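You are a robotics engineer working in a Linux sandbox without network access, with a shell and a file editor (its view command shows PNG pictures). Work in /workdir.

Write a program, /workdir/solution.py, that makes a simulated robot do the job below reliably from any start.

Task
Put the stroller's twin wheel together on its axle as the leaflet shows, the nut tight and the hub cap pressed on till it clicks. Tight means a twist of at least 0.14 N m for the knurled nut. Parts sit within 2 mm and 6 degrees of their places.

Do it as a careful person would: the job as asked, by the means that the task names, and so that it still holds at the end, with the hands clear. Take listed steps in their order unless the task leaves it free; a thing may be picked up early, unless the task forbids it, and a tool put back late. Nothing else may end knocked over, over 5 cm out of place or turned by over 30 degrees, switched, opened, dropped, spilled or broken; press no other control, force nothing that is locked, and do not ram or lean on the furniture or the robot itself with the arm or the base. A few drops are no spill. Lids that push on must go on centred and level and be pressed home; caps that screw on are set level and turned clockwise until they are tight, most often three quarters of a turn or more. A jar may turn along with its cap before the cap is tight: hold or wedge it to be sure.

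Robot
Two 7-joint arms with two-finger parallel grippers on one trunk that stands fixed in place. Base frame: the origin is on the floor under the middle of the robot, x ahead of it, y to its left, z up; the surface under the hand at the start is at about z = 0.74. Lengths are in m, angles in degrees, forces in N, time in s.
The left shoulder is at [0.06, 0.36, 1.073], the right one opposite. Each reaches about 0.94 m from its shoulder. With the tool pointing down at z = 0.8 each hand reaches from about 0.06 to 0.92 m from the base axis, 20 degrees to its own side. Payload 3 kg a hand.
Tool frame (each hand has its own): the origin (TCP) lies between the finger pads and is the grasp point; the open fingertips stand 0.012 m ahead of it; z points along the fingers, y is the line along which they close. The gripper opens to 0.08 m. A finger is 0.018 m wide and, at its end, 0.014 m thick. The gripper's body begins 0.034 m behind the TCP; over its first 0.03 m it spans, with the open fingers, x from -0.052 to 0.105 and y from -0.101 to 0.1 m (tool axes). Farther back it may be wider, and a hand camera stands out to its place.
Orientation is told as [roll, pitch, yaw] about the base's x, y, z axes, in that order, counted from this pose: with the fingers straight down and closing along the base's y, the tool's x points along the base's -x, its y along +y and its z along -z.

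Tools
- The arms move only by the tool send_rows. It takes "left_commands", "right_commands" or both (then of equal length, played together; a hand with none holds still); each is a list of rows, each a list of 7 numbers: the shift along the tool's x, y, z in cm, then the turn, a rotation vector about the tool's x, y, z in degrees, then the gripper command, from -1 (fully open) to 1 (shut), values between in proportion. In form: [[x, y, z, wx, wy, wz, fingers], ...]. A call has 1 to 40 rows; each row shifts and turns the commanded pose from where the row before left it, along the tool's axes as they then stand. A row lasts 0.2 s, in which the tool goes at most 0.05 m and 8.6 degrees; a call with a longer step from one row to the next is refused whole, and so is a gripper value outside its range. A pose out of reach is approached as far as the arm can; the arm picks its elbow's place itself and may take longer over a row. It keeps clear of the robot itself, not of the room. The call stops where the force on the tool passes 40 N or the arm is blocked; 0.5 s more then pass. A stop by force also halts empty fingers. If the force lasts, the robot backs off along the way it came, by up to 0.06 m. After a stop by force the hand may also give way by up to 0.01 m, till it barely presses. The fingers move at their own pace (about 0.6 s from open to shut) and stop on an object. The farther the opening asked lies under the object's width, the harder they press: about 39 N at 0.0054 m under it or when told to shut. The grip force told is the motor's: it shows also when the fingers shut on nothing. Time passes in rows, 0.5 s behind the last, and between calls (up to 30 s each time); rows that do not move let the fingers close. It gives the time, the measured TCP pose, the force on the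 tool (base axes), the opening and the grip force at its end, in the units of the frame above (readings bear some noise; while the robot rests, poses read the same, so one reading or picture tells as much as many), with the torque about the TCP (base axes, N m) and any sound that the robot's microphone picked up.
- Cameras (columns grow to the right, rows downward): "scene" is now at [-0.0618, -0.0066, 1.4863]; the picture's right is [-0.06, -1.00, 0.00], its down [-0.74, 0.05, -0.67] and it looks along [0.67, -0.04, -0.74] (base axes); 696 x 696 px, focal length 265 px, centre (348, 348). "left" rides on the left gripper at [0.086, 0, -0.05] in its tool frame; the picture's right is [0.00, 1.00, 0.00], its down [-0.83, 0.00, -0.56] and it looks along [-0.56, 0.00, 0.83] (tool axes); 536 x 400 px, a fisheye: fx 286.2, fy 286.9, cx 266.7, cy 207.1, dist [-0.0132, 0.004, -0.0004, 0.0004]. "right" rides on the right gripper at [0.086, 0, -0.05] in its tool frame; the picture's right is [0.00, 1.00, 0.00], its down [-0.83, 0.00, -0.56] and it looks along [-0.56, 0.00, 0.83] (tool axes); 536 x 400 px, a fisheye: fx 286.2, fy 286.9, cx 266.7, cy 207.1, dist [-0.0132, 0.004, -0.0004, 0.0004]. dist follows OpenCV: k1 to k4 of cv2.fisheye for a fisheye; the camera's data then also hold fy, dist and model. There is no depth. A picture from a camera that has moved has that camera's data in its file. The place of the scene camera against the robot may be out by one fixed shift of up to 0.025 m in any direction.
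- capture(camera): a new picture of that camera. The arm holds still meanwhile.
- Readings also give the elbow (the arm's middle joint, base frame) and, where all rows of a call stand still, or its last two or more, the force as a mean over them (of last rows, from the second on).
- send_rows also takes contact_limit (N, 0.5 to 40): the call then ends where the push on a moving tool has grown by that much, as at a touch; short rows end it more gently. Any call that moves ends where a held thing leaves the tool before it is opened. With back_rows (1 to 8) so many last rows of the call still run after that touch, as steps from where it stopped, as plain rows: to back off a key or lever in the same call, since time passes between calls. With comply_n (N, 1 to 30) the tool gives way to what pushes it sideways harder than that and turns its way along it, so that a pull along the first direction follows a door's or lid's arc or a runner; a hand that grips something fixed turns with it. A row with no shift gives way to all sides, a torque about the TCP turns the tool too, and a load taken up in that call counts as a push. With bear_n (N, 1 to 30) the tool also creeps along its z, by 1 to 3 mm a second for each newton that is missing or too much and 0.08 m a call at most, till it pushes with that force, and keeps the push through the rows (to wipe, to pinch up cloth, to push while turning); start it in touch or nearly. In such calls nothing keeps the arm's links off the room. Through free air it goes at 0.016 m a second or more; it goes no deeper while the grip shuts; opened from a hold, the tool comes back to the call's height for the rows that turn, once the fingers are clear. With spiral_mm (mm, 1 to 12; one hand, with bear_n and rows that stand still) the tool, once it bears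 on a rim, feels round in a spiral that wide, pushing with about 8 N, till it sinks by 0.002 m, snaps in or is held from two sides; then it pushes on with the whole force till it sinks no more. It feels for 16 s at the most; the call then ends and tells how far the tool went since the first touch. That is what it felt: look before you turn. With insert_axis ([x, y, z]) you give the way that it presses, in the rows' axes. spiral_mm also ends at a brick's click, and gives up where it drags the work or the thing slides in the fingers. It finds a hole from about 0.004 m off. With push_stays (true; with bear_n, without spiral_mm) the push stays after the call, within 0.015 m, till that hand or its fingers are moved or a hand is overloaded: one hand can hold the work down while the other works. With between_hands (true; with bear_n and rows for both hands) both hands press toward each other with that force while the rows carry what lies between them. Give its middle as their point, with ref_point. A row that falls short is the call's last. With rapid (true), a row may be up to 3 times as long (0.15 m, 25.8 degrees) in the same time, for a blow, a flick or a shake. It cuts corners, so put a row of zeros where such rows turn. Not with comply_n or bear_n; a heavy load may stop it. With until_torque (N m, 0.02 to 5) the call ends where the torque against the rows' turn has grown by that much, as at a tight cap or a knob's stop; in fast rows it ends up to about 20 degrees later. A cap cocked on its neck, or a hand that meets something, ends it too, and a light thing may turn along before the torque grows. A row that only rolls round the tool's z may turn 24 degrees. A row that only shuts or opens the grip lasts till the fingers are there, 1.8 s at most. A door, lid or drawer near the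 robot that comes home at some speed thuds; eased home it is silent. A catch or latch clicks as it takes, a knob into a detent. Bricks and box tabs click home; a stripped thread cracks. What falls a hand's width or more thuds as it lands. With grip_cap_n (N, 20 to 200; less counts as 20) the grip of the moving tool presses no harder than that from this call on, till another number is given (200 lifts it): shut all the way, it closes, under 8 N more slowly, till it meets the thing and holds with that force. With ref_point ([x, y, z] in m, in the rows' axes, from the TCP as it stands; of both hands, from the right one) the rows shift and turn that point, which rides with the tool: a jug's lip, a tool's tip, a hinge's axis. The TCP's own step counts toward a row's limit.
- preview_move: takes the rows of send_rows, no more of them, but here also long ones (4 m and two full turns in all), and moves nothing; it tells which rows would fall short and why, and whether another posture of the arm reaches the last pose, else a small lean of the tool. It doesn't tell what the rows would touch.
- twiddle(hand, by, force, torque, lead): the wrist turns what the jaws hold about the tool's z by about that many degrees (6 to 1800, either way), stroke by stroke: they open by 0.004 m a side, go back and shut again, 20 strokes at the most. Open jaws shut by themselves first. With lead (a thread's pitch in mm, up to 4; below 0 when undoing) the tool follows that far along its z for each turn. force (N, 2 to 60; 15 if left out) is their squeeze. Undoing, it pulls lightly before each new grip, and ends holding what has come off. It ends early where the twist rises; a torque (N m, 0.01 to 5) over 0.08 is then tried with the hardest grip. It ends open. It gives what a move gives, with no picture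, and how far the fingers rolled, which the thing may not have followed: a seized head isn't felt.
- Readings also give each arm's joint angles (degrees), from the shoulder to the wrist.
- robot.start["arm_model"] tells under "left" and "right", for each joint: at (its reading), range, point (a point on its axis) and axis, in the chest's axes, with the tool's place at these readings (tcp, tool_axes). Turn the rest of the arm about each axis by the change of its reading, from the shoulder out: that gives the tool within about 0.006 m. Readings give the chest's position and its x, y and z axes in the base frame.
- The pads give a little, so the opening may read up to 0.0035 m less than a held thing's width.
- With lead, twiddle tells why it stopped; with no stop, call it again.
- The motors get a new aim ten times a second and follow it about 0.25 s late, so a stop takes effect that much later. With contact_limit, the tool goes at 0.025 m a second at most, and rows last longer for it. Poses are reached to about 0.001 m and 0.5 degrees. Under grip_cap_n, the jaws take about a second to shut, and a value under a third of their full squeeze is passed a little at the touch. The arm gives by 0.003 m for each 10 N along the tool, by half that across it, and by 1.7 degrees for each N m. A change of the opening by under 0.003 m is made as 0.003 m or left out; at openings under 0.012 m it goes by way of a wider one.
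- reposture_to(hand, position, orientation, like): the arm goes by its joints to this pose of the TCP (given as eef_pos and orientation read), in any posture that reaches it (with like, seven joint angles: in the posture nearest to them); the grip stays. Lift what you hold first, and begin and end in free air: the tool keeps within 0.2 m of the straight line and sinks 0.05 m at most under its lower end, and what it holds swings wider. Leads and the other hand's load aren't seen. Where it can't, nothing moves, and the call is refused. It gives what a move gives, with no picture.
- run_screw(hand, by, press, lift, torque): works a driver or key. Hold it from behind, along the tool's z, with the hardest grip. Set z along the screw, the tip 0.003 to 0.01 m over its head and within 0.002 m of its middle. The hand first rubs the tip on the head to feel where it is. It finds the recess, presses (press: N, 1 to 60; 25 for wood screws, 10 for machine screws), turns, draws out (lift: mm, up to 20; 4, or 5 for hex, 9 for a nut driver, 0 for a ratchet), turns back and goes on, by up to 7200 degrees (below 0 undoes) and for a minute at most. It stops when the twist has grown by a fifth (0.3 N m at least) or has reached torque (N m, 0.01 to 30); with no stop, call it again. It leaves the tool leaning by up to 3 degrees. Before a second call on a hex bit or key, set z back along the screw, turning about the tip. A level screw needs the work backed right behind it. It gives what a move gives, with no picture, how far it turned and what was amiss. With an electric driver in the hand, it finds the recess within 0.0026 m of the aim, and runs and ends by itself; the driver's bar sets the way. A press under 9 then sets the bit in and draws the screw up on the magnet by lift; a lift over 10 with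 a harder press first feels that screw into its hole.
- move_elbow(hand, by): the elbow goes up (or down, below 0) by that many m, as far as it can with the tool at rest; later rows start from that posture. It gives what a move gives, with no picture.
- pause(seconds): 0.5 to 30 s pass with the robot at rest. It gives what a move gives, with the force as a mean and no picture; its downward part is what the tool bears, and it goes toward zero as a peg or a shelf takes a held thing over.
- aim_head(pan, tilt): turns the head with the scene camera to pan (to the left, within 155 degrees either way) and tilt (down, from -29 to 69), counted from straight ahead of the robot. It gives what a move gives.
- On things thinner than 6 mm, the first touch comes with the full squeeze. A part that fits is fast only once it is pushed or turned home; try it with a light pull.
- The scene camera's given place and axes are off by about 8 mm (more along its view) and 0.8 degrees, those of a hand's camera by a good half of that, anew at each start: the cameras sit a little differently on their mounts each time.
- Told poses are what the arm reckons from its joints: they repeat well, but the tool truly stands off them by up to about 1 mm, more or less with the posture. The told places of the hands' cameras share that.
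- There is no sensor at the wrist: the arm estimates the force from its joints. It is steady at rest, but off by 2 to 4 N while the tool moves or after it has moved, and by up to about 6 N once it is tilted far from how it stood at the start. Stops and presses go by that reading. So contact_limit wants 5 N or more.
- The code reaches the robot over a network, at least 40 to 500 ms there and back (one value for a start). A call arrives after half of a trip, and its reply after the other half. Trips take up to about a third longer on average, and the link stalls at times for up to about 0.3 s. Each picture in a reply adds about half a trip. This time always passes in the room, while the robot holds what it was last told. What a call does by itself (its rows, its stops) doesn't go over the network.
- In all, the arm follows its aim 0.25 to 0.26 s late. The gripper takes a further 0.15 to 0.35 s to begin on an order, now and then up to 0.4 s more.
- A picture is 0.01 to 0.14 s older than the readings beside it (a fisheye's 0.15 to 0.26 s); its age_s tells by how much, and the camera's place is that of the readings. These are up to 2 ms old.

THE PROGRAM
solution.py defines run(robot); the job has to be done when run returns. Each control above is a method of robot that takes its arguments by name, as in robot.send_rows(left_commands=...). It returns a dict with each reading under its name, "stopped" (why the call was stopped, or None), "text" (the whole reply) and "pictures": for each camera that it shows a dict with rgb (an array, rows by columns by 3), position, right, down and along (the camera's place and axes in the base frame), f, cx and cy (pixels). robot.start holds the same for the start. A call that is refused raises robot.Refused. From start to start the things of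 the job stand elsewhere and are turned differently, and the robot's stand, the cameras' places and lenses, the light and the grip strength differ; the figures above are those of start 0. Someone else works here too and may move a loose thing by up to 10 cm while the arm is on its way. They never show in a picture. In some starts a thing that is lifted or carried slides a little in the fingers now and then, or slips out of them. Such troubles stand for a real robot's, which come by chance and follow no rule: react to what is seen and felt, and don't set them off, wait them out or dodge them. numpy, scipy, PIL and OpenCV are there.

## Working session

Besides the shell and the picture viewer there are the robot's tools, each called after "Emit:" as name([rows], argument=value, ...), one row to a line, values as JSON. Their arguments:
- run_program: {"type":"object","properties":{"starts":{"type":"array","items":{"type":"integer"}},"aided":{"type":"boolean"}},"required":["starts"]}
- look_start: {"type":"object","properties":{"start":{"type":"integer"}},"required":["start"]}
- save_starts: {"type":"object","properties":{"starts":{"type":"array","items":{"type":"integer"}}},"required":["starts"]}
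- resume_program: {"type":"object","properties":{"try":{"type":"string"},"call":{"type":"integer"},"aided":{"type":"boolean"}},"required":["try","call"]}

Start 0 reads:
time_s: 0.0
left_eef_pos: [0.5689, 0.3319, 1.0903]
left_orientation: [0.0, 0.0, 0.1]
left_wrist_force: [0.0, 0.0, 0.0]
left_moment: [0.0, 0.0, 0.0]
left_grip_width: 0.08
left_grasp_force: 0.0
left_joint angles: [-0.5, -7.2, 3.6, 124.0, 0.5, 63.2, 2.9]
left_elbow: [0.102, 0.3549, 1.3969]
right_eef_pos: [0.4788, -0.0782, 0.9983]
right_orientation: [0.0, 0.0, 0.0]
right_wrist_force: [0.0, 0.0, 0.0]
right_moment: [0.0, 0.0, 0.0]
right_grip_width: 0.08
right_grasp_force: 0.1
right_joint angles: [29.4, -2.1, 4.5, 132.5, 0.2, 49.6, 33.8]
right_elbow: [0.1189, -0.32, 1.3921]
chest position: [-0.0, -0.0001, 1.0729]
chest axes: [[1.0, 0.0004, 0.0], [-0.0004, 1.0, 0.0], [0.0, 0.0, 1.0]]
head pan, tilt: [-3.7, 48.1]
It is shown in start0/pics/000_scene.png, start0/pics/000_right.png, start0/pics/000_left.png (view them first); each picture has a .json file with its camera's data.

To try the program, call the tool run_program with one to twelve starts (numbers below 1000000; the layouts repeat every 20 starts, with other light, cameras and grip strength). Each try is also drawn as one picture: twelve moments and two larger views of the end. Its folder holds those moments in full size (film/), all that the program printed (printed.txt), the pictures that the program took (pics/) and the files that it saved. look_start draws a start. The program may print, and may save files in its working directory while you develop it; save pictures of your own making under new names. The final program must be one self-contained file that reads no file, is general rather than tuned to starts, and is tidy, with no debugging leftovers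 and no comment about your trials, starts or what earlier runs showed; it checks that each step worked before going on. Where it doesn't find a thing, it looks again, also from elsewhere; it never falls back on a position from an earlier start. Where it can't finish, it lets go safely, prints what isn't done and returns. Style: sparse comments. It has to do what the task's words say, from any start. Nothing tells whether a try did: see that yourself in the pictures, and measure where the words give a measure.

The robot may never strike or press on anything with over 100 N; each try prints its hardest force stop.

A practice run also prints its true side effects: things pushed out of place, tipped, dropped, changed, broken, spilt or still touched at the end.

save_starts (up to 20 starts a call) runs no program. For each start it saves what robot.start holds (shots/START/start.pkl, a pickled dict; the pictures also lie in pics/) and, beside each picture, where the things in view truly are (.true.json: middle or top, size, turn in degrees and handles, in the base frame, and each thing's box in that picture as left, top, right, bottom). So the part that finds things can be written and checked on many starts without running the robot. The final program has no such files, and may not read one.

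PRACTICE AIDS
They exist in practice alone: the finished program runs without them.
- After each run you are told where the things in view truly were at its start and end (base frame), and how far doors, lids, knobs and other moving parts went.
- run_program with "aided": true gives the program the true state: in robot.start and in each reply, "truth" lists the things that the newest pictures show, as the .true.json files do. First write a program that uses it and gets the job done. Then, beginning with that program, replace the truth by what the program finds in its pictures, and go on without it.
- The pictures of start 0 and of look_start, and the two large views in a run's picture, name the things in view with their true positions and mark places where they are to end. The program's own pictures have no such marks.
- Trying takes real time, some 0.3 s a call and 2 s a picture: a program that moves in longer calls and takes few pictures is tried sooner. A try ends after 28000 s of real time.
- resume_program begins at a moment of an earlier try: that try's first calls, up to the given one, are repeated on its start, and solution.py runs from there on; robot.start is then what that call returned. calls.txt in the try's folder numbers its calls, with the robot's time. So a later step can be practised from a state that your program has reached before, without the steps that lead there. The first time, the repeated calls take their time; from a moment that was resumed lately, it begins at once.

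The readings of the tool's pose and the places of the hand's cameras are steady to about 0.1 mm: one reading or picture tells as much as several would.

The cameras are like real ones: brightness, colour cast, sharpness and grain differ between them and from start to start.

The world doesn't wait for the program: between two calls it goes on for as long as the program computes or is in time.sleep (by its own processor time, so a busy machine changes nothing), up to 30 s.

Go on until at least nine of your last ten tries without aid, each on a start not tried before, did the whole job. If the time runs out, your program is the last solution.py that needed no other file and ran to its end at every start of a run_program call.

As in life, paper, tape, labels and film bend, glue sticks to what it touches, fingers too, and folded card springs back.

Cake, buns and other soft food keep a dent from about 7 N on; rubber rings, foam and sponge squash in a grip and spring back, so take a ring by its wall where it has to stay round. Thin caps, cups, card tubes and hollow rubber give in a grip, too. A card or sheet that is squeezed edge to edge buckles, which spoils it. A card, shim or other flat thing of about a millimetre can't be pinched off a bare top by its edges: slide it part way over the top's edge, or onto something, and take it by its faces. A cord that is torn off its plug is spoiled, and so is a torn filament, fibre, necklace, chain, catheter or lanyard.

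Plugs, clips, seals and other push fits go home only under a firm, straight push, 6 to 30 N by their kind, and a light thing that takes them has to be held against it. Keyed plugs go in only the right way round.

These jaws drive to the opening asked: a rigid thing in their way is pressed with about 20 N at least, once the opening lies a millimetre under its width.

```bash
cd /workdir; ls -laR . | head -50; cat start0/pics/*.json; nproc; free -g; python3 -c "import cv2, numpy, scipy; print(cv2.__version__, numpy.__version__, scipy.__version__)"
```

```text
.:
total 16
drwxr-xr-x  4 agent agent 4096 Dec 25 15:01 .
drwxr-xr-x 22 root  root  4096 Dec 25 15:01 ..
drwxr-xr-x  2 agent agent 4096 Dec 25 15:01 pics
drwxr-xr-x  3 agent agent 4096 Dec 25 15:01 start0

./pics:
total 8
drwxr-xr-x 2 agent agent 4096 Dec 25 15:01 .
drwxr-xr-x 4 agent agent 4096 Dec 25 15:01 ..

./start0:
total 12
drwxr-xr-x 3 agent agent 4096 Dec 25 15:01 .
drwxr-xr-x 4 agent agent 4096 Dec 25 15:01 ..
drwxr-xr-x 2 agent agent 4096 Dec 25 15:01 pics

./start0/pics:
total 1316
drwxr-xr-x 2 agent agent   4096 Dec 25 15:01 .
drwxr-xr-x 3 agent agent   4096 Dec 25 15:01 ..
-rw-r--r-- 1 agent agent    269 Jan  1  1970 000_left.json
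-rw-r--r-- 1 agent agent 327358 Jan  1  1970 000_left.png
-rw-r--r-- 1 agent agent    273 Jan  1  1970 000_right.json
-rw-r--r-- 1 agent agent 292879 Jan  1  1970 000_right.png
-rw-r--r-- 1 agent agent    201 Jan  1  1970 000_scene.json
-rw-r--r-- 1 agent agent 702473 Jan  1  1970 000_scene.png
{"position": [0.4827, 0.3317, 1.1405], "right": [-0.0004, 1.0, -0.0001], "down": [0.8274, 0.0005, 0.5616], "along": [0.5616, 0.0, -0.8274], "f": 286.2, "cx": 266.7, "cy": 207.1, "fy": 286.9, "dist": [-0.0132, 0.004, -0.0004, 0.0004], "model": "fisheye", "age_s": 0.218}{"position": [0.3927, -0.0778, 1.0489], "right": [0.0001, 1.0, -0.0009], "down": [0.8273, 0.0004, 0.5617], "along": [0.5617, -0.0009, -0.8273], "f": 286.2, "cx": 266.7, "cy": 207.1, "fy": 286.9, "dist": [-0.0132, 0.004, -0.0004, 0.0004], "model": "fisheye", "age_s": 0.211}{"position": [-0.0618, -0.0066, 1.4863], "right": [-0.0641, -0.9979, 0.0], "down": [-0.7426, 0.0477, -0.6681], "along": [0.6667, -0.0428, -0.7441], "f": 264.8, "cx": 348.0, "cy": 348.0, "age_s": 0.034}2
               total        used        free      shared  buff/cache   available
Mem:               3           0           3           0           0           3
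Swap:              0           0           0
4.12.0 2.3.5 1.16.1
```

View /workdir/start0/pics/000_scene.png

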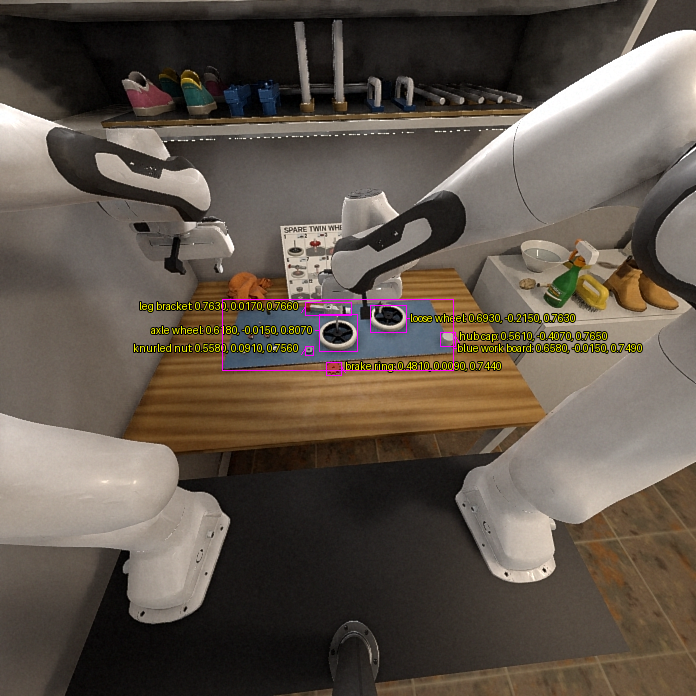

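View /workdir/start0/pics/000_right.png

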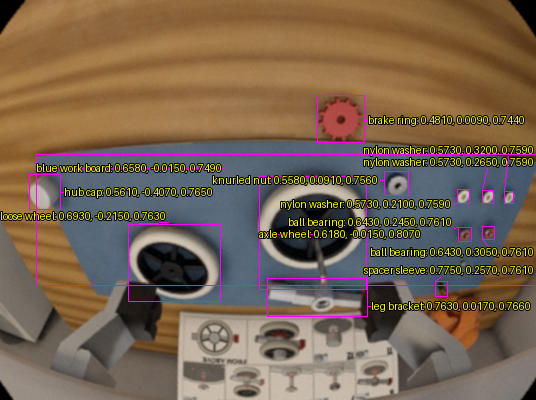

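View /workdir/start0/pics/000_left.png

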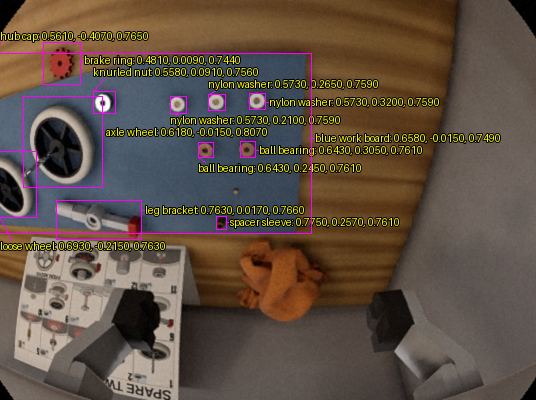

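Emit:
save_starts(starts=[0,1,2,3,4,5,6,7,8,9,10,11,12,13,14,15,16,17,18,19])

```text
shots/0: start.pkl, pics/000_scene.true.json, pics/000_right.true.json, pics/000_left.true.json
shots/1: start.pkl, pics/000_scene.true.json, pics/000_right.true.json, pics/000_left.true.json
shots/2: start.pkl, pics/000_scene.true.json, pics/000_right.true.json, pics/000_left.true.json
shots/3: start.pkl, pics/000_scene.true.json, pics/000_right.true.json, pics/000_left.true.json
shots/4: start.pkl, pics/000_scene.true.json, pics/000_right.true.json, pics/000_left.true.json
shots/5: start.pkl, pics/000_scene.true.json, pics/000_right.true.json, pics/000_left.true.json
shots/6: start.pkl, pics/000_scene.true.json, pics/000_right.true.json, pics/000_left.true.json
shots/7: start.pkl, pics/000_scene.true.json, pics/000_right.true.json, pics/000_left.true.json
shots/8: start.pkl, pics/000_scene.true.json, pics/000_right.true.json, pics/000_left.true.json
shots/9: start.pkl, pics/000_scene.true.json, pics/000_right.true.json, pics/000_left.true.json
shots/10: start.pkl, pics/000_scene.true.json, pics/000_right.true.json, pics/000_left.true.json
shots/11: start.pkl, pics/000_scene.true.json, pics/000_right.true.json, pics/000_left.true.json
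shots/12: start.pkl, pics/000_scene.true.json, pics/000_right.true.json, pics/000_left.true.json
shots/13: start.pkl, pics/000_scene.true.json, pics/000_right.true.json, pics/000_left.true.json
shots/14: start.pkl, pics/000_scene.true.json, pics/000_right.true.json, pics/000_left.true.json
shots/15: start.pkl, pics/000_scene.true.json, pics/000_right.true.json, pics/000_left.true.json
shots/16: start.pkl, pics/000_scene.true.json, pics/000_right.true.json, pics/000_left.true.json
shots/17: start.pkl, pics/000_scene.true.json, pics/000_right.true.json, pics/000_left.true.json
shots/18: start.pkl, pics/000_scene.true.json, pics/000_right.true.json, pics/000_left.true.json
shots/19: start.pkl, pics/000_scene.true.json, pics/000_right.true.json, pics/000_left.true.json
```

```bash
cd /workdir; ls shots/0 shots/0/pics; cat shots/0/pics/000_right.true.json; echo; python3 -c "
import pickle
s=pickle.load(open('shots/0/start.pkl','rb'))
for k,v in s.items():
    if k=='pictures':
        for c,p in v.items(): print(c,{a:(b if a!='rgb' else b.shape) for a,b in p.items()})
    else: print(k,':',v)
"
```

```text
shots/0:
pics
start.pkl

shots/0/pics:
000_left.json
000_left.png
000_left.true.json
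000_right.json
000_right.png
000_right.true.json
000_scene.json
000_scene.png
000_scene.true.json
{"time_s": 0.0, "things": [{"name": "axle wheel", "centre": [0.618, -0.015, 0.807], "size": [0.14, 0.14, 0.114], "yaw": -90.0, "tilt": 0, "foot_top_z": [0.75, 0.864], "box": [259, 176, 366, 289]}, {"name": "brake ring", "centre": [0.481, 0.009, 0.744], "size": [0.052, 0.052, 0.008], "yaw": 44.0, "tilt": 0, "foot_top_z": [0.74, 0.748], "box": [317, 95, 364, 142]}, {"name": "nylon washer", "centre": [0.573, 0.21, 0.759], "size": [0.021, 0.021, 0.003], "yaw": -90.0, "tilt": 0, "foot_top_z": [0.758, 0.761], "box": [457, 189, 469, 203]}, {"name": "ball bearing", "centre": [0.643, 0.245, 0.761], "size": [0.022, 0.022, 0.007], "yaw": -90.0, "tilt": 0, "foot_top_z": [0.758, 0.765], "box": [458, 227, 471, 241]}, {"name": "spacer sleeve", "centre": [0.775, 0.257, 0.761], "size": [0.014, 0.014, 0.022], "yaw": -20.0, "tilt": 0, "foot_top_z": [0.75, 0.772], "box": [435, 281, 447, 296]}, {"name": "ball bearing", "centre": [0.643, 0.305, 0.761], "size": [0.022, 0.022, 0.007], "yaw": -90.0, "tilt": 0, "foot_top_z": [0.758, 0.765], "box": [482, 226, 494, 239]}, {"name": "nylon washer", "centre": [0.573, 0.265, 0.759], "size": [0.021, 0.021, 0.003], "yaw": -90.0, "tilt": 0, "foot_top_z": [0.758, 0.761], "box": [482, 190, 493, 203]}, {"name": "loose wheel", "centre": [0.693, -0.215, 0.763], "size": [0.14, 0.14, 0.026], "yaw": -70.0, "tilt": 0, "foot_top_z": [0.75, 0.776], "box": [128, 224, 220, 301]}, {"name": "nylon washer", "centre": [0.573, 0.32, 0.759], "size": [0.021, 0.021, 0.003], "yaw": -90.0, "tilt": 0, "foot_top_z": [0.758, 0.761], "box": [504, 191, 513, 203]}, {"name": "leg bracket", "centre": [0.763, 0.017, 0.766], "size": [0.181, 0.038, 0.032], "yaw": -104.0, "tilt": 0, "foot_top_z":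 [0.75, 0.782], "box": [267, 278, 367, 316]}, {"name": "knurled nut", "centre": [0.558, 0.091, 0.756], "size": [0.028, 0.028, 0.012], "yaw": 163.0, "tilt": 0, "foot_top_z": [0.75, 0.762], "box": [384, 171, 408, 195]}, {"name": "hub cap", "centre": [0.561, -0.407, 0.765], "size": [0.044, 0.044, 0.029], "yaw": -38.0, "tilt": 0, "foot_top_z": [0.75, 0.779], "box": [29, 174, 60, 209]}, {"name": "blue work board", "centre": [0.658, -0.015, 0.749], "size": [0.8, 0.3, 0.018], "yaw": -90.0, "tilt": 0, "foot_top_z": [0.74, 0.758], "box": [36, 154, 538, 285]}]}
stopped : None
text : time_s: 0.0
left_eef_pos: [0.5689, 0.3319, 1.0903]
left_orientation: [0.0, 0.0, 0.1]
left_wrist_force: [0.0, 0.0, 0.0]
left_moment: [0.0, 0.0, 0.0]
left_grip_width: 0.08
left_grasp_force: 0.0
left_joint angles: [-0.5, -7.2, 3.6, 124.0, 0.5, 63.2, 2.9]
left_elbow: [0.102, 0.3549, 1.3969]
right_eef_pos: [0.4788, -0.0782, 0.9983]
right_orientation: [0.0, 0.0, 0.0]
right_wrist_force: [0.0, 0.0, 0.0]
right_moment: [0.0, 0.0, 0.0]
right_grip_width: 0.08
right_grasp_force: 0.1
right_joint angles: [29.4, -2.1, 4.5, 132.5, 0.2, 49.6, 33.8]
right_elbow: [0.1189, -0.32, 1.3921]
chest position: [-0.0, -0.0001, 1.0729]
chest axes: [[1.0, 0.0004, 0.0], [-0.0004, 1.0, 0.0], [0.0, 0.0, 1.0]]
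head pan, tilt: [-3.7, 48.1]
time_s : 0.0
left_eef_pos : [0.5689, 0.3319, 1.0903]
left_orientation : [0.0, 0.0, 0.1]
left_wrist_force : [0.0, 0.0, 0.0]
left_moment : [0.0, 0.0, 0.0]
left_grip_width : 0.08
left_grasp_force : 0.0
left_joint angles : [-0.5, -7.2, 3.6, 124.0, 0.5, 63.2, 2.9]
left_elbow : [0.102, 0.3549, 1.3969]
right_eef_pos : [0.4788, -0.0782, 0.9983]
right_orientation : [0.0, 0.0, 0.0]
right_wrist_force : [0.0, 0.0, 0.0]
right_moment : [0.0, 0.0, 0.0]
right_grip_width : 0.08
right_grasp_force : 0.1
right_joint angles : [29.4, -2.1, 4.5, 132.5, 0.2, 49.6, 33.8]
right_elbow : [0.1189, -0.32, 1.3921]
chest position : [-0.0, -0.0001, 1.0729]
chest axes : [[1.0, 0.0004, 0.0], [-0.0004, 1.0, 0.0], [0.0, 0.0, 1.0]]
head pan, tilt : [-3.7, 48.1]
scene {'position': array([-0.0618, -0.0066,  1.4863]), 'right': array([-0.0641, -0.9979,  0.    ]), 'down': array([-0.7426,  0.0477, -0.6681]), 'along': array([ 0.6667, -0.0428, -0.7441]), 'f': 264.8, 'cx': 348.0, 'cy': 348.0, 'age_s': 0.034, 'rgb': (696, 696, 3)}
right {'position': array([ 0.3927, -0.0778,  1.0489]), 'right': array([ 1.e-04,  1.e+00, -9.e-04]), 'down': array([8.273e-01, 4.000e-04, 5.617e-01]), 'along': array([ 0.5617, -0.0009, -0.8273]), 'f': 286.2, 'cx': 266.7, 'cy': 207.1, 'fy': 286.9, 'dist': array([-0.0132,  0.004 , -0.0004,  0.0004]), 'model': 'fisheye', 'age_s': 0.211, 'rgb': (400, 536, 3)}
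left {'position': array([0.4827, 0.3317, 1.1405]), 'right': array([-4.e-04,  1.e+00, -1.e-04]), 'down': array([8.274e-01, 5.000e-04, 5.616e-01]), 'along': array([ 0.5616,  0.    , -0.8274]), 'f': 286.2, 'cx': 266.7, 'cy': 207.1, 'fy': 286.9, 'dist': array([-0.0132,  0.004 , -0.0004,  0.0004]), 'model': 'fisheye', 'age_s': 0.218, 'rgb': (400, 536, 3)}
arm_model : {'left': {'at': [-0.5, -7.23, 3.57, 124.02, 0.49, 63.24, 2.87], 'range': [[-164.0, 164.0], [-99.0, 99.0], [-164.0, 164.0], [6.0, 174.0], [-164.0, 164.0], [-33.0, 179.0], [-209.0, 119.0]], 'point': [[0.06, 0.36, 0.0], [0.06, 0.36, 0.0], [0.0202, 0.3597, 0.3135], [0.102, 0.3552, 0.3238], [0.4814, 0.3359, 0.2243], [0.4814, 0.3359, 0.2243], [0.5692, 0.3315, 0.1173]], 'axis': [[0.0, 0.0, -1.0], [-0.0087, 1.0, 0.0], [0.1258, 0.0011, -0.9921], [0.0531, 0.9986, 0.0078], [-0.8915, 0.0438, 0.4509], [0.0492, 0.9988, 0.0001], [0.0007, -0.0001, 1.0]], 'slides': [False, False, False, False, False, False, False], 'tcp': [0.5692, 0.3316, 0.0173], 'tool_axes': [[-1.0, -0.0009, 0.0007], [-0.0009, 1.0, 0.0002], [-0.0007, 0.0001, -1.0]]}, 'right': {'at': [29.38, -2.07, 4.54, 132.52, 0.2, 49.59, 33.78], 'range': [[-164.0, 164.0], [-99.0, 99.0], [-164.0, 164.0], [6.0, 174.0], [-164.0, 164.0], [-33.0, 179.0], [-209.0, 119.0]], 'point': [[0.06, -0.36, 0.0], [0.06, -0.36, 0.0], [0.05, -0.3656, 0.3158], [0.1184, -0.3196, 0.3188], [0.4057, -0.1271, 0.1324], [0.4057, -0.1271, 0.1324], [0.4787, -0.0783, 0.0254]], 'axis': [[0.0, 0.0, 1.0], [-0.4906, 0.8714, 0.0], [-0.0315, -0.0178, 0.9993], [-0.558, 0.8299, -0.0029], [0.6325, 0.4231, -0.6488], [-0.5561, 0.8311, -0.0002], [-0.0005, -0.0005, -1.0]], 'slides': [False, False, False, False, False, False, False], 'tcp': [0.4787, -0.0783, -0.0746], 'tool_axes': [[-1.0, -0.0001, 0.0005], [-0.0001, 1.0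, -0.0005], [-0.0005, -0.0005, -1.0]]}}
```

```bash
cd /workdir; mkdir -p dev; cat > dev/lay.py <<'E'
import json,glob
for s in range(20):
    th={}
    for c in ['scene','right','left']:
        for t in json.load(open(f'shots/{s}/pics/000_{c}.true.json'))['things']:
            th[(t['name'],tuple(t['centre']))]=t
    print('--- start',s)
    for k in sorted(th):
        t=th[k]; print('  ',t['name'].ljust(18),t['centre'],t['size'],t['yaw'],t['tilt'],t['foot_top_z'],{a:b for a,b in t.items() if a not in('name','centre','size','yaw','tilt','foot_top_z','box')} or '')
E
python3 dev/lay.py
```

```text
--- start 0
   axle wheel         [0.618, -0.015, 0.807] [0.14, 0.14, 0.114] -90.0 0 [0.75, 0.864] 
   ball bearing       [0.643, 0.245, 0.761] [0.022, 0.022, 0.007] -90.0 0 [0.758, 0.765] 
   ball bearing       [0.643, 0.305, 0.761] [0.022, 0.022, 0.007] -90.0 0 [0.758, 0.765] 
   blue work board    [0.658, -0.015, 0.749] [0.8, 0.3, 0.018] -90.0 0 [0.74, 0.758] 
   brake ring         [0.481, 0.009, 0.744] [0.052, 0.052, 0.008] 44.0 0 [0.74, 0.748] 
   hub cap            [0.561, -0.407, 0.765] [0.044, 0.044, 0.029] -38.0 0 [0.75, 0.779] 
   knurled nut        [0.558, 0.091, 0.756] [0.028, 0.028, 0.012] 163.0 0 [0.75, 0.762] 
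   leg bracket        [0.763, 0.017, 0.766] [0.181, 0.038, 0.032] -104.0 0 [0.75, 0.782] 
   loose wheel        [0.693, -0.215, 0.763] [0.14, 0.14, 0.026] -70.0 0 [0.75, 0.776] 
   nylon washer       [0.573, 0.21, 0.759] [0.021, 0.021, 0.003] -90.0 0 [0.758, 0.761] 
   nylon washer       [0.573, 0.265, 0.759] [0.021, 0.021, 0.003] -90.0 0 [0.758, 0.761] 
   nylon washer       [0.573, 0.32, 0.759] [0.021, 0.021, 0.003] -90.0 0 [0.758, 0.761] 
   spacer sleeve      [0.775, 0.257, 0.761] [0.014, 0.014, 0.022] -20.0 0 [0.75, 0.772] 
--- start 1
   axle wheel         [0.606, -0.086, 0.807] [0.14, 0.14, 0.114] -99.0 0 [0.75, 0.864] 
   ball bearing       [0.693, 0.195, 0.761] [0.022, 0.022, 0.007] -90.0 0 [0.758, 0.765] 
   ball bearing       [0.693, 0.255, 0.761] [0.022, 0.022, 0.007] -90.0 0 [0.758, 0.765] 
   blue work board    [0.708, -0.065, 0.749] [0.8, 0.3, 0.018] -90.0 0 [0.74, 0.758] 
   brake ring         [0.693, 0.039, 0.754] [0.052, 0.052, 0.008] 87.0 0 [0.75, 0.758] 
   hub cap            [0.548, -0.372, 0.762] [0.044, 0.044, 0.029] 131.0 22 [0.736, 0.787] 
   knurled nut        [0.612, 0.027, 0.756] [0.028, 0.028, 0.012] 64.0 0 [0.75, 0.762] 
   leg bracket        [0.796, 0.036, 0.766] [0.181, 0.038, 0.032] -68.0 0 [0.75, 0.782] 
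   loose wheel        [0.781, -0.239, 0.763] [0.14, 0.14, 0.026] 85.0 0 [0.75, 0.776] 
   nylon washer       [0.623, 0.16, 0.759] [0.021, 0.021, 0.003] -90.0 0 [0.758, 0.761] 
   nylon washer       [0.623, 0.215, 0.759] [0.021, 0.021, 0.003] -90.0 0 [0.758, 0.761] 
   nylon washer       [0.623, 0.27, 0.759] [0.021, 0.021, 0.003] -90.0 0 [0.758, 0.761] 
   spacer sleeve      [0.802, 0.23, 0.761] [0.014, 0.014, 0.022] -105.0 0 [0.75, 0.772] 
   twin wheel leaflet [0.983, -0.093, 0.873] [0.42, 0.193, 0.265] -93.0 0 [0.74, 1.005] 
--- start 2
   axle wheel         [0.718, -0.015, 0.807] [0.14, 0.14, 0.114] -90.0 0 [0.75, 0.864] 
   ball bearing       [0.743, 0.245, 0.761] [0.022, 0.022, 0.007] -90.0 0 [0.758, 0.765] 
   ball bearing       [0.743, 0.305, 0.761] [0.022, 0.022, 0.007] -90.0 0 [0.758, 0.765] 
   blue work board    [0.758, -0.015, 0.749] [0.8, 0.3, 0.018] -90.0 0 [0.74, 0.758] 
   brake ring         [0.551, 0.048, 0.744] [0.052, 0.052, 0.008] 43.0 0 [0.74, 0.748] 
   hub cap            [0.629, -0.355, 0.765] [0.044, 0.044, 0.029] -158.0 0 [0.75, 0.779] 
   knurled nut        [0.571, -0.108, 0.746] [0.028, 0.028, 0.012] -165.0 0 [0.74, 0.752] 
   leg bracket        [0.848, 0.108, 0.766] [0.181, 0.038, 0.032] 85.0 0 [0.75, 0.782] 
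   loose wheel        [0.846, -0.212, 0.763] [0.14, 0.14, 0.026] -175.0 0 [0.75, 0.776] 
   nylon washer       [0.673, 0.21, 0.759] [0.021, 0.021, 0.003] -90.0 0 [0.758, 0.761] 
   nylon washer       [0.673, 0.265, 0.759] [0.021, 0.021, 0.003] -90.0 0 [0.758, 0.761] 
   nylon washer       [0.673, 0.32, 0.759] [0.021, 0.021, 0.003] -90.0 0 [0.758, 0.761] 
   spacer sleeve      [0.796, 0.276, 0.761] [0.014, 0.014, 0.022] 178.0 0 [0.75, 0.772] 
--- start 3
   axle wheel         [0.668, 0.035, 0.807] [0.14, 0.14, 0.114] -90.0 0 [0.75, 0.864] 
   ball bearing       [0.693, 0.295, 0.761] [0.022, 0.022, 0.007] -90.0 0 [0.758, 0.765] 
   ball bearing       [0.693, 0.355, 0.761] [0.022, 0.022, 0.007] -90.0 0 [0.758, 0.765] 
   blue work board    [0.708, 0.035, 0.749] [0.8, 0.3, 0.018] -90.0 0 [0.74, 0.758] 
   brake ring         [0.585, 0.17, 0.754] [0.052, 0.052, 0.008] -171.0 0 [0.75, 0.758] 
   hub cap            [0.706, -0.323, 0.765] [0.044, 0.044, 0.029] 47.0 0 [0.75, 0.779] 
   knurled nut        [0.552, -0.036, 0.753] [0.028, 0.028, 0.012] 58.0 37 [0.736, 0.769] 
   leg bracket        [0.821, 0.135, 0.766] [0.181, 0.038, 0.032] 108.0 0 [0.75, 0.782] 
   loose wheel        [0.767, -0.177, 0.763] [0.14, 0.14, 0.026] -122.0 0 [0.75, 0.776] 
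   nylon washer       [0.623, 0.26, 0.759] [0.021, 0.021, 0.003] -90.0 0 [0.758, 0.761] 
   nylon washer       [0.623, 0.315, 0.759] [0.021, 0.021, 0.003] -90.0 0 [0.758, 0.761] 
   nylon washer       [0.623, 0.37, 0.759] [0.021, 0.021, 0.003] -90.0 0 [0.758, 0.761] 
   spacer sleeve      [0.874, 0.257, 0.746] [0.014, 0.014, 0.022] -91.0 90 [0.737, 0.755] 
--- start 4
   axle wheel         [0.618, -0.065, 0.807] [0.14, 0.14, 0.114] -90.0 0 [0.75, 0.864] 
   ball bearing       [0.643, 0.195, 0.761] [0.022, 0.022, 0.007] -90.0 0 [0.758, 0.765] 
   ball bearing       [0.643, 0.255, 0.761] [0.022, 0.022, 0.007] -90.0 0 [0.758, 0.765] 
   blue work board    [0.658, -0.065, 0.749] [0.8, 0.3, 0.018] -90.0 0 [0.74, 0.758] 
   brake ring         [0.621, 0.081, 0.754] [0.052, 0.052, 0.008] -56.0 0 [0.75, 0.758] 
   hub cap            [0.531, -0.42, 0.765] [0.044, 0.044, 0.029] -70.0 0 [0.75, 0.779] 
   knurled nut        [0.515, -0.097, 0.756] [0.028, 0.028, 0.012] -42.0 0 [0.75, 0.762] 
   leg bracket        [0.779, 0.041, 0.766] [0.181, 0.038, 0.032] -103.0 0 [0.75, 0.782] 
   loose wheel        [0.693, -0.265, 0.763] [0.14, 0.14, 0.026] -70.0 0 [0.75, 0.776] 
   nylon washer       [0.573, 0.16, 0.759] [0.021, 0.021, 0.003] -90.0 0 [0.758, 0.761] 
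   nylon washer       [0.573, 0.215, 0.759] [0.021, 0.021, 0.003] -90.0 0 [0.758, 0.761] 
   nylon washer       [0.573, 0.27, 0.759] [0.021, 0.021, 0.003] -90.0 0 [0.758, 0.761] 
   spacer sleeve      [0.756, 0.191, 0.761] [0.014, 0.014, 0.022] 159.0 0 [0.75, 0.772] 
   twin wheel leaflet [0.947, -0.069, 0.873] [0.42, 0.193, 0.265] -92.0 0 [0.74, 1.005] 
--- start 5
   axle wheel         [0.604, -0.003, 0.807] [0.14, 0.14, 0.114] 89.0 0 [0.75, 0.864] 
   ball bearing       [0.643, 0.245, 0.761] [0.022, 0.022, 0.007] -90.0 0 [0.758, 0.765] 
   ball bearing       [0.643, 0.305, 0.761] [0.022, 0.022, 0.007] -90.0 0 [0.758, 0.765] 
   blue work board    [0.658, -0.015, 0.749] [0.8, 0.3, 0.018] -90.0 0 [0.74, 0.758] 
   brake ring         [0.434, 0.047, 0.744] [0.052, 0.052, 0.008] -163.0 0 [0.74, 0.748] 
   hub cap            [0.489, -0.317, 0.76] [0.044, 0.044, 0.029] -166.0 15 [0.739, 0.781] 
   knurled nut        [0.514, -0.13, 0.756] [0.028, 0.028, 0.012] 51.0 0 [0.75, 0.762] 
   leg bracket        [0.766, 0.194, 0.766] [0.181, 0.038, 0.032] 86.0 0 [0.75, 0.782] 
   loose wheel        [0.667, -0.205, 0.763] [0.14, 0.14, 0.026] 30.0 0 [0.75, 0.776] 
   nylon washer       [0.573, 0.21, 0.759] [0.021, 0.021, 0.003] -90.0 0 [0.758, 0.761] 
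   nylon washer       [0.573, 0.265, 0.759] [0.021, 0.021, 0.003] -90.0 0 [0.758, 0.761] 
   nylon washer       [0.573, 0.32, 0.759] [0.021, 0.021, 0.003] -90.0 0 [0.758, 0.761] 
   spacer sleeve      [0.598, 0.166, 0.761] [0.014, 0.014, 0.022] -71.0 0 [0.75, 0.772] 
--- start 6
   axle wheel         [0.482, -0.117, 0.804] [0.14, 0.14, 0.114] -137.0 7 [0.736, 0.873] 
   ball bearing       [0.643, 0.195, 0.761] [0.022, 0.022, 0.007] -90.0 0 [0.758, 0.765] 
   ball bearing       [0.643, 0.255, 0.761] [0.022, 0.022, 0.007] -90.0 0 [0.758, 0.765] 
   blue work board    [0.658, -0.065, 0.749] [0.8, 0.3, 0.018] -90.0 0 [0.74, 0.758] 
   brake ring         [0.405, 0.034, 0.744] [0.052, 0.052, 0.008] 23.0 0 [0.74, 0.748] 
   hub cap            [0.574, -0.418, 0.765] [0.044, 0.044, 0.029] 104.0 0 [0.75, 0.779] 
   knurled nut        [0.509, 0.018, 0.756] [0.028, 0.028, 0.012] 118.0 0 [0.75, 0.762] 
   leg bracket        [0.71, 0.063, 0.766] [0.181, 0.038, 0.032] -14.0 0 [0.75, 0.782] 
   loose wheel        [0.693, -0.265, 0.763] [0.14, 0.14, 0.026] -70.0 0 [0.75, 0.776] 
   nylon washer       [0.573, 0.16, 0.759] [0.021, 0.021, 0.003] -90.0 0 [0.758, 0.761] 
   nylon washer       [0.573, 0.215, 0.759] [0.021, 0.021, 0.003] -90.0 0 [0.758, 0.761] 
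   nylon washer       [0.573, 0.27, 0.759] [0.021, 0.021, 0.003] -90.0 0 [0.758, 0.761] 
   spacer sleeve      [0.633, 0.151, 0.761] [0.014, 0.014, 0.022] 81.0 0 [0.75, 0.772] 
   twin wheel leaflet [0.936, -0.037, 0.873] [0.42, 0.193, 0.265] -92.0 0 [0.74, 1.005] 
--- start 7
   axle wheel         [0.6, -0.04, 0.807] [0.14, 0.14, 0.114] -87.0 0 [0.75, 0.864] 
   ball bearing       [0.693, 0.195, 0.761] [0.022, 0.022, 0.007] -90.0 0 [0.758, 0.765] 
   ball bearing       [0.693, 0.255, 0.761] [0.022, 0.022, 0.007] -90.0 0 [0.758, 0.765] 
   blue work board    [0.708, -0.065, 0.749] [0.8, 0.3, 0.018] -90.0 0 [0.74, 0.758] 
   brake ring         [0.689, 0.077, 0.754] [0.052, 0.052, 0.008] -84.0 0 [0.75, 0.758] 
   hub cap            [0.683, -0.373, 0.765] [0.044, 0.044, 0.029] 93.0 0 [0.75, 0.779] 
   knurled nut        [0.489, -0.099, 0.746] [0.028, 0.028, 0.012] 118.0 0 [0.74, 0.752] 
   leg bracket        [0.829, 0.07, 0.766] [0.181, 0.038, 0.032] -107.0 0 [0.75, 0.782] 
   loose wheel        [0.791, -0.229, 0.763] [0.14, 0.14, 0.026] 84.0 0 [0.75, 0.776] 
   nylon washer       [0.623, 0.16, 0.759] [0.021, 0.021, 0.003] -90.0 0 [0.758, 0.761] 
   nylon washer       [0.623, 0.215, 0.759] [0.021, 0.021, 0.003] -90.0 0 [0.758, 0.761] 
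   nylon washer       [0.623, 0.27, 0.759] [0.021, 0.021, 0.003] -90.0 0 [0.758, 0.761] 
   spacer sleeve      [0.757, 0.193, 0.761] [0.014, 0.014, 0.022] 20.0 0 [0.75, 0.772] 
--- start 8
   axle wheel         [0.576, 0.07, 0.804] [0.14, 0.14, 0.114] 138.0 6 [0.736, 0.871] 
   ball bearing       [0.743, 0.245, 0.761] [0.022, 0.022, 0.007] -90.0 0 [0.758, 0.765] 
   ball bearing       [0.743, 0.305, 0.761] [0.022, 0.022, 0.007] -90.0 0 [0.758, 0.765] 
   blue work board    [0.758, -0.015, 0.749] [0.8, 0.3, 0.018] -90.0 0 [0.74, 0.758] 
   brake ring         [0.546, -0.104, 0.744] [0.052, 0.052, 0.008] 91.0 0 [0.74, 0.748] 
   hub cap            [0.619, -0.378, 0.765] [0.044, 0.044, 0.029] 66.0 0 [0.75, 0.779] 
   knurled nut        [0.697, -0.113, 0.756] [0.028, 0.028, 0.012] 59.0 0 [0.75, 0.762] 
   leg bracket        [0.854, 0.155, 0.766] [0.181, 0.038, 0.032] 85.0 0 [0.75, 0.782] 
   loose wheel        [0.807, -0.179, 0.763] [0.14, 0.14, 0.026] 89.0 0 [0.75, 0.776] 
   nylon washer       [0.673, 0.21, 0.759] [0.021, 0.021, 0.003] -90.0 0 [0.758, 0.761] 
   nylon washer       [0.673, 0.265, 0.759] [0.021, 0.021, 0.003] -90.0 0 [0.758, 0.761] 
   nylon washer       [0.673, 0.32, 0.759] [0.021, 0.021, 0.003] -90.0 0 [0.758, 0.761] 
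   spacer sleeve      [0.721, 0.191, 0.761] [0.014, 0.014, 0.022] -102.0 0 [0.75, 0.772] 
--- start 9
   axle wheel         [0.618, -0.065, 0.807] [0.14, 0.14, 0.114] -90.0 0 [0.75, 0.864] 
   ball bearing       [0.643, 0.195, 0.761] [0.022, 0.022, 0.007] -90.0 0 [0.758, 0.765] 
   ball bearing       [0.643, 0.255, 0.761] [0.022, 0.022, 0.007] -90.0 0 [0.758, 0.765] 
   blue work board    [0.658, -0.065, 0.749] [0.8, 0.3, 0.018] -90.0 0 [0.74, 0.758] 
   brake ring         [0.369, -0.016, 0.744] [0.052, 0.052, 0.008] 60.0 0 [0.74, 0.748] 
   hub cap            [0.551, -0.416, 0.765] [0.044, 0.044, 0.029] -164.0 0 [0.75, 0.779] 
   knurled nut        [0.518, -0.035, 0.756] [0.028, 0.028, 0.012] -86.0 0 [0.75, 0.762] 
   leg bracket        [0.772, -0.046, 0.766] [0.181, 0.038, 0.032] 114.0 0 [0.75, 0.782] 
   loose wheel        [0.721, -0.282, 0.763] [0.14, 0.14, 0.026] 126.0 0 [0.75, 0.776] 
   nylon washer       [0.573, 0.16, 0.759] [0.021, 0.021, 0.003] -90.0 0 [0.758, 0.761] 
   nylon washer       [0.573, 0.215, 0.759] [0.021, 0.021, 0.003] -90.0 0 [0.758, 0.761] 
   nylon washer       [0.573, 0.27, 0.759] [0.021, 0.021, 0.003] -90.0 0 [0.758, 0.761] 
   spacer sleeve      [0.608, 0.204, 0.761] [0.014, 0.014, 0.022] 9.0 0 [0.75, 0.772] 
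--- start 10
   axle wheel         [0.533, -0.069, 0.804] [0.14, 0.14, 0.114] -85.0 7 [0.738, 0.87] 
   ball bearing       [0.693, 0.195, 0.761] [0.022, 0.022, 0.007] -90.0 0 [0.758, 0.765] 
   ball bearing       [0.693, 0.255, 0.761] [0.022, 0.022, 0.007] -90.0 0 [0.758, 0.765] 
   blue work board    [0.708, -0.065, 0.749] [0.8, 0.3, 0.018] -90.0 0 [0.74, 0.758] 
   brake ring         [0.654, 0.076, 0.754] [0.052, 0.052, 0.008] -54.0 0 [0.75, 0.758] 
   hub cap            [0.651, -0.435, 0.765] [0.044, 0.044, 0.029] -170.0 0 [0.75, 0.779] 
   knurled nut        [0.618, -0.21, 0.756] [0.028, 0.028, 0.012] -90.0 0 [0.75, 0.762] 
   leg bracket        [0.838, 0.1, 0.766] [0.181, 0.038, 0.032] -93.0 0 [0.75, 0.782] 
   loose wheel        [0.755, -0.157, 0.763] [0.14, 0.14, 0.026] -152.0 0 [0.75, 0.776] 
   nylon washer       [0.623, 0.16, 0.759] [0.021, 0.021, 0.003] -90.0 0 [0.758, 0.761] 
   nylon washer       [0.623, 0.215, 0.759] [0.021, 0.021, 0.003] -90.0 0 [0.758, 0.761] 
   nylon washer       [0.623, 0.27, 0.759] [0.021, 0.021, 0.003] -90.0 0 [0.758, 0.761] 
   spacer sleeve      [0.753, 0.18, 0.761] [0.014, 0.014, 0.022] -69.0 0 [0.75, 0.772] 
--- start 11
   axle wheel         [0.668, -0.065, 0.807] [0.14, 0.14, 0.114] -90.0 0 [0.75, 0.864] 
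   ball bearing       [0.693, 0.195, 0.761] [0.022, 0.022, 0.007] -90.0 0 [0.758, 0.765] 
   ball bearing       [0.693, 0.255, 0.761] [0.022, 0.022, 0.007] -90.0 0 [0.758, 0.765] 
   blue work board    [0.708, -0.065, 0.749] [0.8, 0.3, 0.018] -90.0 0 [0.74, 0.758] 
   brake ring         [0.574, 0.067, 0.754] [0.052, 0.052, 0.008] 75.0 0 [0.75, 0.758] 
   hub cap            [0.592, -0.379, 0.765] [0.044, 0.044, 0.029] 150.0 0 [0.75, 0.779] 
   knurled nut        [0.513, -0.081, 0.746] [0.028, 0.028, 0.012] 68.0 0 [0.74, 0.752] 
   leg bracket        [0.81, 0.02, 0.766] [0.181, 0.038, 0.032] 80.0 0 [0.75, 0.782] 
   loose wheel        [0.77, -0.257, 0.763] [0.14, 0.14, 0.026] -116.0 0 [0.75, 0.776] 
   nylon washer       [0.623, 0.16, 0.759] [0.021, 0.021, 0.003] -90.0 0 [0.758, 0.761] 
   nylon washer       [0.623, 0.215, 0.759] [0.021, 0.021, 0.003] -90.0 0 [0.758, 0.761] 
   nylon washer       [0.623, 0.27, 0.759] [0.021, 0.021, 0.003] -90.0 0 [0.758, 0.761] 
   spacer sleeve      [0.835, 0.196, 0.761] [0.014, 0.014, 0.022] -113.0 0 [0.75, 0.772] 
--- start 12
   axle wheel         [0.668, -0.065, 0.807] [0.14, 0.14, 0.114] -90.0 0 [0.75, 0.864] 
   ball bearing       [0.693, 0.195, 0.761] [0.022, 0.022, 0.007] -90.0 0 [0.758, 0.765] 
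   ball bearing       [0.693, 0.255, 0.761] [0.022, 0.022, 0.007] -90.0 0 [0.758, 0.765] 
   blue work board    [0.708, -0.065, 0.749] [0.8, 0.3, 0.018] -90.0 0 [0.74, 0.758] 
   brake ring         [0.486, -0.084, 0.744] [0.052, 0.052, 0.008] 110.0 0 [0.74, 0.748] 
   hub cap            [0.563, -0.388, 0.765] [0.044, 0.044, 0.029] 22.0 0 [0.75, 0.779] 
   knurled nut        [0.521, -0.009, 0.746] [0.028, 0.028, 0.012] -32.0 0 [0.74, 0.752] 
   leg bracket        [0.778, 0.082, 0.766] [0.181, 0.038, 0.032] -82.0 0 [0.75, 0.782] 
   loose wheel        [0.718, -0.245, 0.763] [0.14, 0.14, 0.026] 7.0 0 [0.75, 0.776] 
   nylon washer       [0.623, 0.16, 0.759] [0.021, 0.021, 0.003] -90.0 0 [0.758, 0.761] 
   nylon washer       [0.623, 0.215, 0.759] [0.021, 0.021, 0.003] -90.0 0 [0.758, 0.761] 
   nylon washer       [0.623, 0.27, 0.759] [0.021, 0.021, 0.003] -90.0 0 [0.758, 0.761] 
   spacer sleeve      [0.699, 0.069, 0.761] [0.014, 0.014, 0.022] -13.0 0 [0.75, 0.772] 
   twin wheel leaflet [0.974, -0.039, 0.873] [0.42, 0.193, 0.265] -90.0 0 [0.74, 1.005] 
--- start 13
   axle wheel         [0.586, 0.014, 0.807] [0.14, 0.14, 0.114] -178.0 0 [0.75, 0.864] 
   ball bearing       [0.643, 0.245, 0.761] [0.022, 0.022, 0.007] -90.0 0 [0.758, 0.765] 
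   ball bearing       [0.643, 0.305, 0.761] [0.022, 0.022, 0.007] -90.0 0 [0.758, 0.765] 
   blue work board    [0.658, -0.015, 0.749] [0.8, 0.3, 0.018] -90.0 0 [0.74, 0.758] 
   brake ring         [0.498, 0.14, 0.751] [0.052, 0.052, 0.008] 135.0 17 [0.737, 0.766] 
   hub cap            [0.602, -0.348, 0.765] [0.044, 0.044, 0.029] 94.0 0 [0.75, 0.779] 
   knurled nut        [0.536, -0.095, 0.756] [0.028, 0.028, 0.012] 165.0 0 [0.75, 0.762] 
   leg bracket        [0.764, 0.043, 0.766] [0.181, 0.038, 0.032] -118.0 0 [0.75, 0.782] 
   loose wheel        [0.724, -0.177, 0.763] [0.14, 0.14, 0.026] 77.0 0 [0.75, 0.776] 
   nylon washer       [0.573, 0.21, 0.759] [0.021, 0.021, 0.003] -90.0 0 [0.758, 0.761] 
   nylon washer       [0.573, 0.265, 0.759] [0.021, 0.021, 0.003] -90.0 0 [0.758, 0.761] 
   nylon washer       [0.573, 0.32, 0.759] [0.021, 0.021, 0.003] -90.0 0 [0.758, 0.761] 
   spacer sleeve      [0.79, 0.214, 0.761] [0.014, 0.014, 0.022] 110.0 0 [0.75, 0.772] 
   twin wheel leaflet [0.946, -0.024, 0.873] [0.42, 0.193, 0.265] -90.0 0 [0.74, 1.005] 
--- start 14
   axle wheel         [0.668, -0.069, 0.807] [0.14, 0.14, 0.114] -89.0 0 [0.75, 0.864] 
   ball bearing       [0.689, 0.192, 0.761] [0.022, 0.022, 0.007] -89.0 0 [0.758, 0.765] 
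   ball bearing       [0.689, 0.252, 0.761] [0.022, 0.022, 0.007] -89.0 0 [0.758, 0.765] 
   blue work board    [0.708, -0.068, 0.749] [0.8, 0.3, 0.018] -89.0 0 [0.74, 0.758] 
   brake ring         [0.543, 0.052, 0.751] [0.052, 0.052, 0.008] -71.0 15 [0.738, 0.763] 
   hub cap            [0.677, -0.448, 0.765] [0.044, 0.044, 0.029] -109.0 0 [0.75, 0.779] 
   knurled nut        [0.551, -0.094, 0.752] [0.028, 0.028, 0.012] -87.0 33 [0.739, 0.765] 
   leg bracket        [0.81, 0.033, 0.766] [0.181, 0.038, 0.032] -76.0 0 [0.75, 0.782] 
   loose wheel        [0.804, -0.271, 0.763] [0.14, 0.14, 0.026] 91.0 0 [0.75, 0.776] 
   nylon washer       [0.618, 0.266, 0.759] [0.021, 0.021, 0.003] -89.0 0 [0.758, 0.761] 
   nylon washer       [0.619, 0.211, 0.759] [0.021, 0.021, 0.003] -89.0 0 [0.758, 0.761] 
   nylon washer       [0.62, 0.156, 0.759] [0.021, 0.021, 0.003] -89.0 0 [0.758, 0.761] 
   spacer sleeve      [0.775, 0.277, 0.761] [0.014, 0.014, 0.022] 136.0 0 [0.75, 0.772] 
--- start 15
   axle wheel         [0.59, -0.138, 0.805] [0.14, 0.14, 0.114] -167.0 8 [0.737, 0.873] 
   ball bearing       [0.743, 0.245, 0.761] [0.022, 0.022, 0.007] -90.0 0 [0.758, 0.765] 
   ball bearing       [0.743, 0.305, 0.761] [0.022, 0.022, 0.007] -90.0 0 [0.758, 0.765] 
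   blue work board    [0.758, -0.015, 0.749] [0.8, 0.3, 0.018] -90.0 0 [0.74, 0.758] 
   brake ring         [0.671, 0.095, 0.754] [0.052, 0.052, 0.008] 2.0 0 [0.75, 0.758] 
   hub cap            [0.698, -0.371, 0.765] [0.044, 0.044, 0.029] 90.0 0 [0.75, 0.779] 
   knurled nut        [0.617, 0.018, 0.756] [0.028, 0.028, 0.012] 108.0 0 [0.75, 0.762] 
   leg bracket        [0.788, -0.022, 0.766] [0.181, 0.038, 0.032] 7.0 0 [0.75, 0.782] 
   loose wheel        [0.793, -0.215, 0.763] [0.14, 0.14, 0.026] -70.0 0 [0.75, 0.776] 
   nylon washer       [0.673, 0.21, 0.759] [0.021, 0.021, 0.003] -90.0 0 [0.758, 0.761] 
   nylon washer       [0.673, 0.265, 0.759] [0.021, 0.021, 0.003] -90.0 0 [0.758, 0.761] 
   nylon washer       [0.673, 0.32, 0.759] [0.021, 0.021, 0.003] -90.0 0 [0.758, 0.761] 
   spacer sleeve      [0.884, 0.288, 0.761] [0.014, 0.014, 0.022] -147.0 0 [0.75, 0.772] 
--- start 16
   axle wheel         [0.489, -0.058, 0.805] [0.14, 0.14, 0.114] -65.0 8 [0.736, 0.874] 
   ball bearing       [0.643, 0.195, 0.761] [0.022, 0.022, 0.007] -90.0 0 [0.758, 0.765] 
   ball bearing       [0.643, 0.255, 0.761] [0.022, 0.022, 0.007] -90.0 0 [0.758, 0.765] 
   blue work board    [0.658, -0.065, 0.749] [0.8, 0.3, 0.018] -90.0 0 [0.74, 0.758] 
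   brake ring         [0.564, 0.094, 0.754] [0.052, 0.052, 0.008] -70.0 0 [0.75, 0.758] 
   hub cap            [0.581, -0.434, 0.765] [0.044, 0.044, 0.029] -73.0 0 [0.75, 0.779] 
   knurled nut        [0.625, -0.049, 0.756] [0.028, 0.028, 0.012] -16.0 0 [0.75, 0.762] 
   leg bracket        [0.781, -0.068, 0.766] [0.181, 0.038, 0.032] 78.0 0 [0.75, 0.782] 
   loose wheel        [0.682, -0.278, 0.763] [0.14, 0.14, 0.026] -178.0 0 [0.75, 0.776] 
   nylon washer       [0.573, 0.16, 0.759] [0.021, 0.021, 0.003] -90.0 0 [0.758, 0.761] 
   nylon washer       [0.573, 0.215, 0.759] [0.021, 0.021, 0.003] -90.0 0 [0.758, 0.761] 
   nylon washer       [0.573, 0.27, 0.759] [0.021, 0.021, 0.003] -90.0 0 [0.758, 0.761] Traceback (most recent call last):
  File "/workdir/dev/lay.py", line 9, in <module>
    t=th[k]; print('  ',t['name'].ljust(18),t['centre'],t['size'],t['yaw'],t['tilt'],t['foot_top_z'],{a:b for a,b in t.items() if a not in('name','centre','size','yaw','tilt','foot_top_z','box')} or '')
                                                        ~^^^^^^^^
KeyError: 'size'
```

```bash
cd /workdir; cat > dev/mont.py <<'E'
import cv2,numpy as np,pickle
for g in range(5):
    rows=[]
    for s in range(g*4,g*4+4):
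        st=pickle.load(open(f'shots/{s}/start.pkl','rb'))
        P=st['pictures'] if 'pictures' in st else st
        a=cv2.resize(P['scene']['rgb'],(400,400),interpolation=cv2.INTER_AREA)
        rows.append(np.hstack([a,P['left']['rgb'],P['right']['rgb']]))
    cv2.imwrite(f'dev/m{g}.png',np.vstack(rows)[:,:,::-1])
E
python3 dev/mont.py; python3 -c "
import pickle
s=pickle.load(open('shots/0/start.pkl','rb')); print(s.keys())"
```

```text
dict_keys(['stopped', 'text', 'time_s', 'left_eef_pos', 'left_orientation', 'left_wrist_force', 'left_moment', 'left_grip_width', 'left_grasp_force', 'left_joint angles', 'left_elbow', 'right_eef_pos', 'right_orientation', 'right_wrist_force', 'right_moment', 'right_grip_width', 'right_grasp_force', 'right_joint angles', 'right_elbow', 'chest position', 'chest axes', 'head pan, tilt', 'pictures', 'arm_model'])
```

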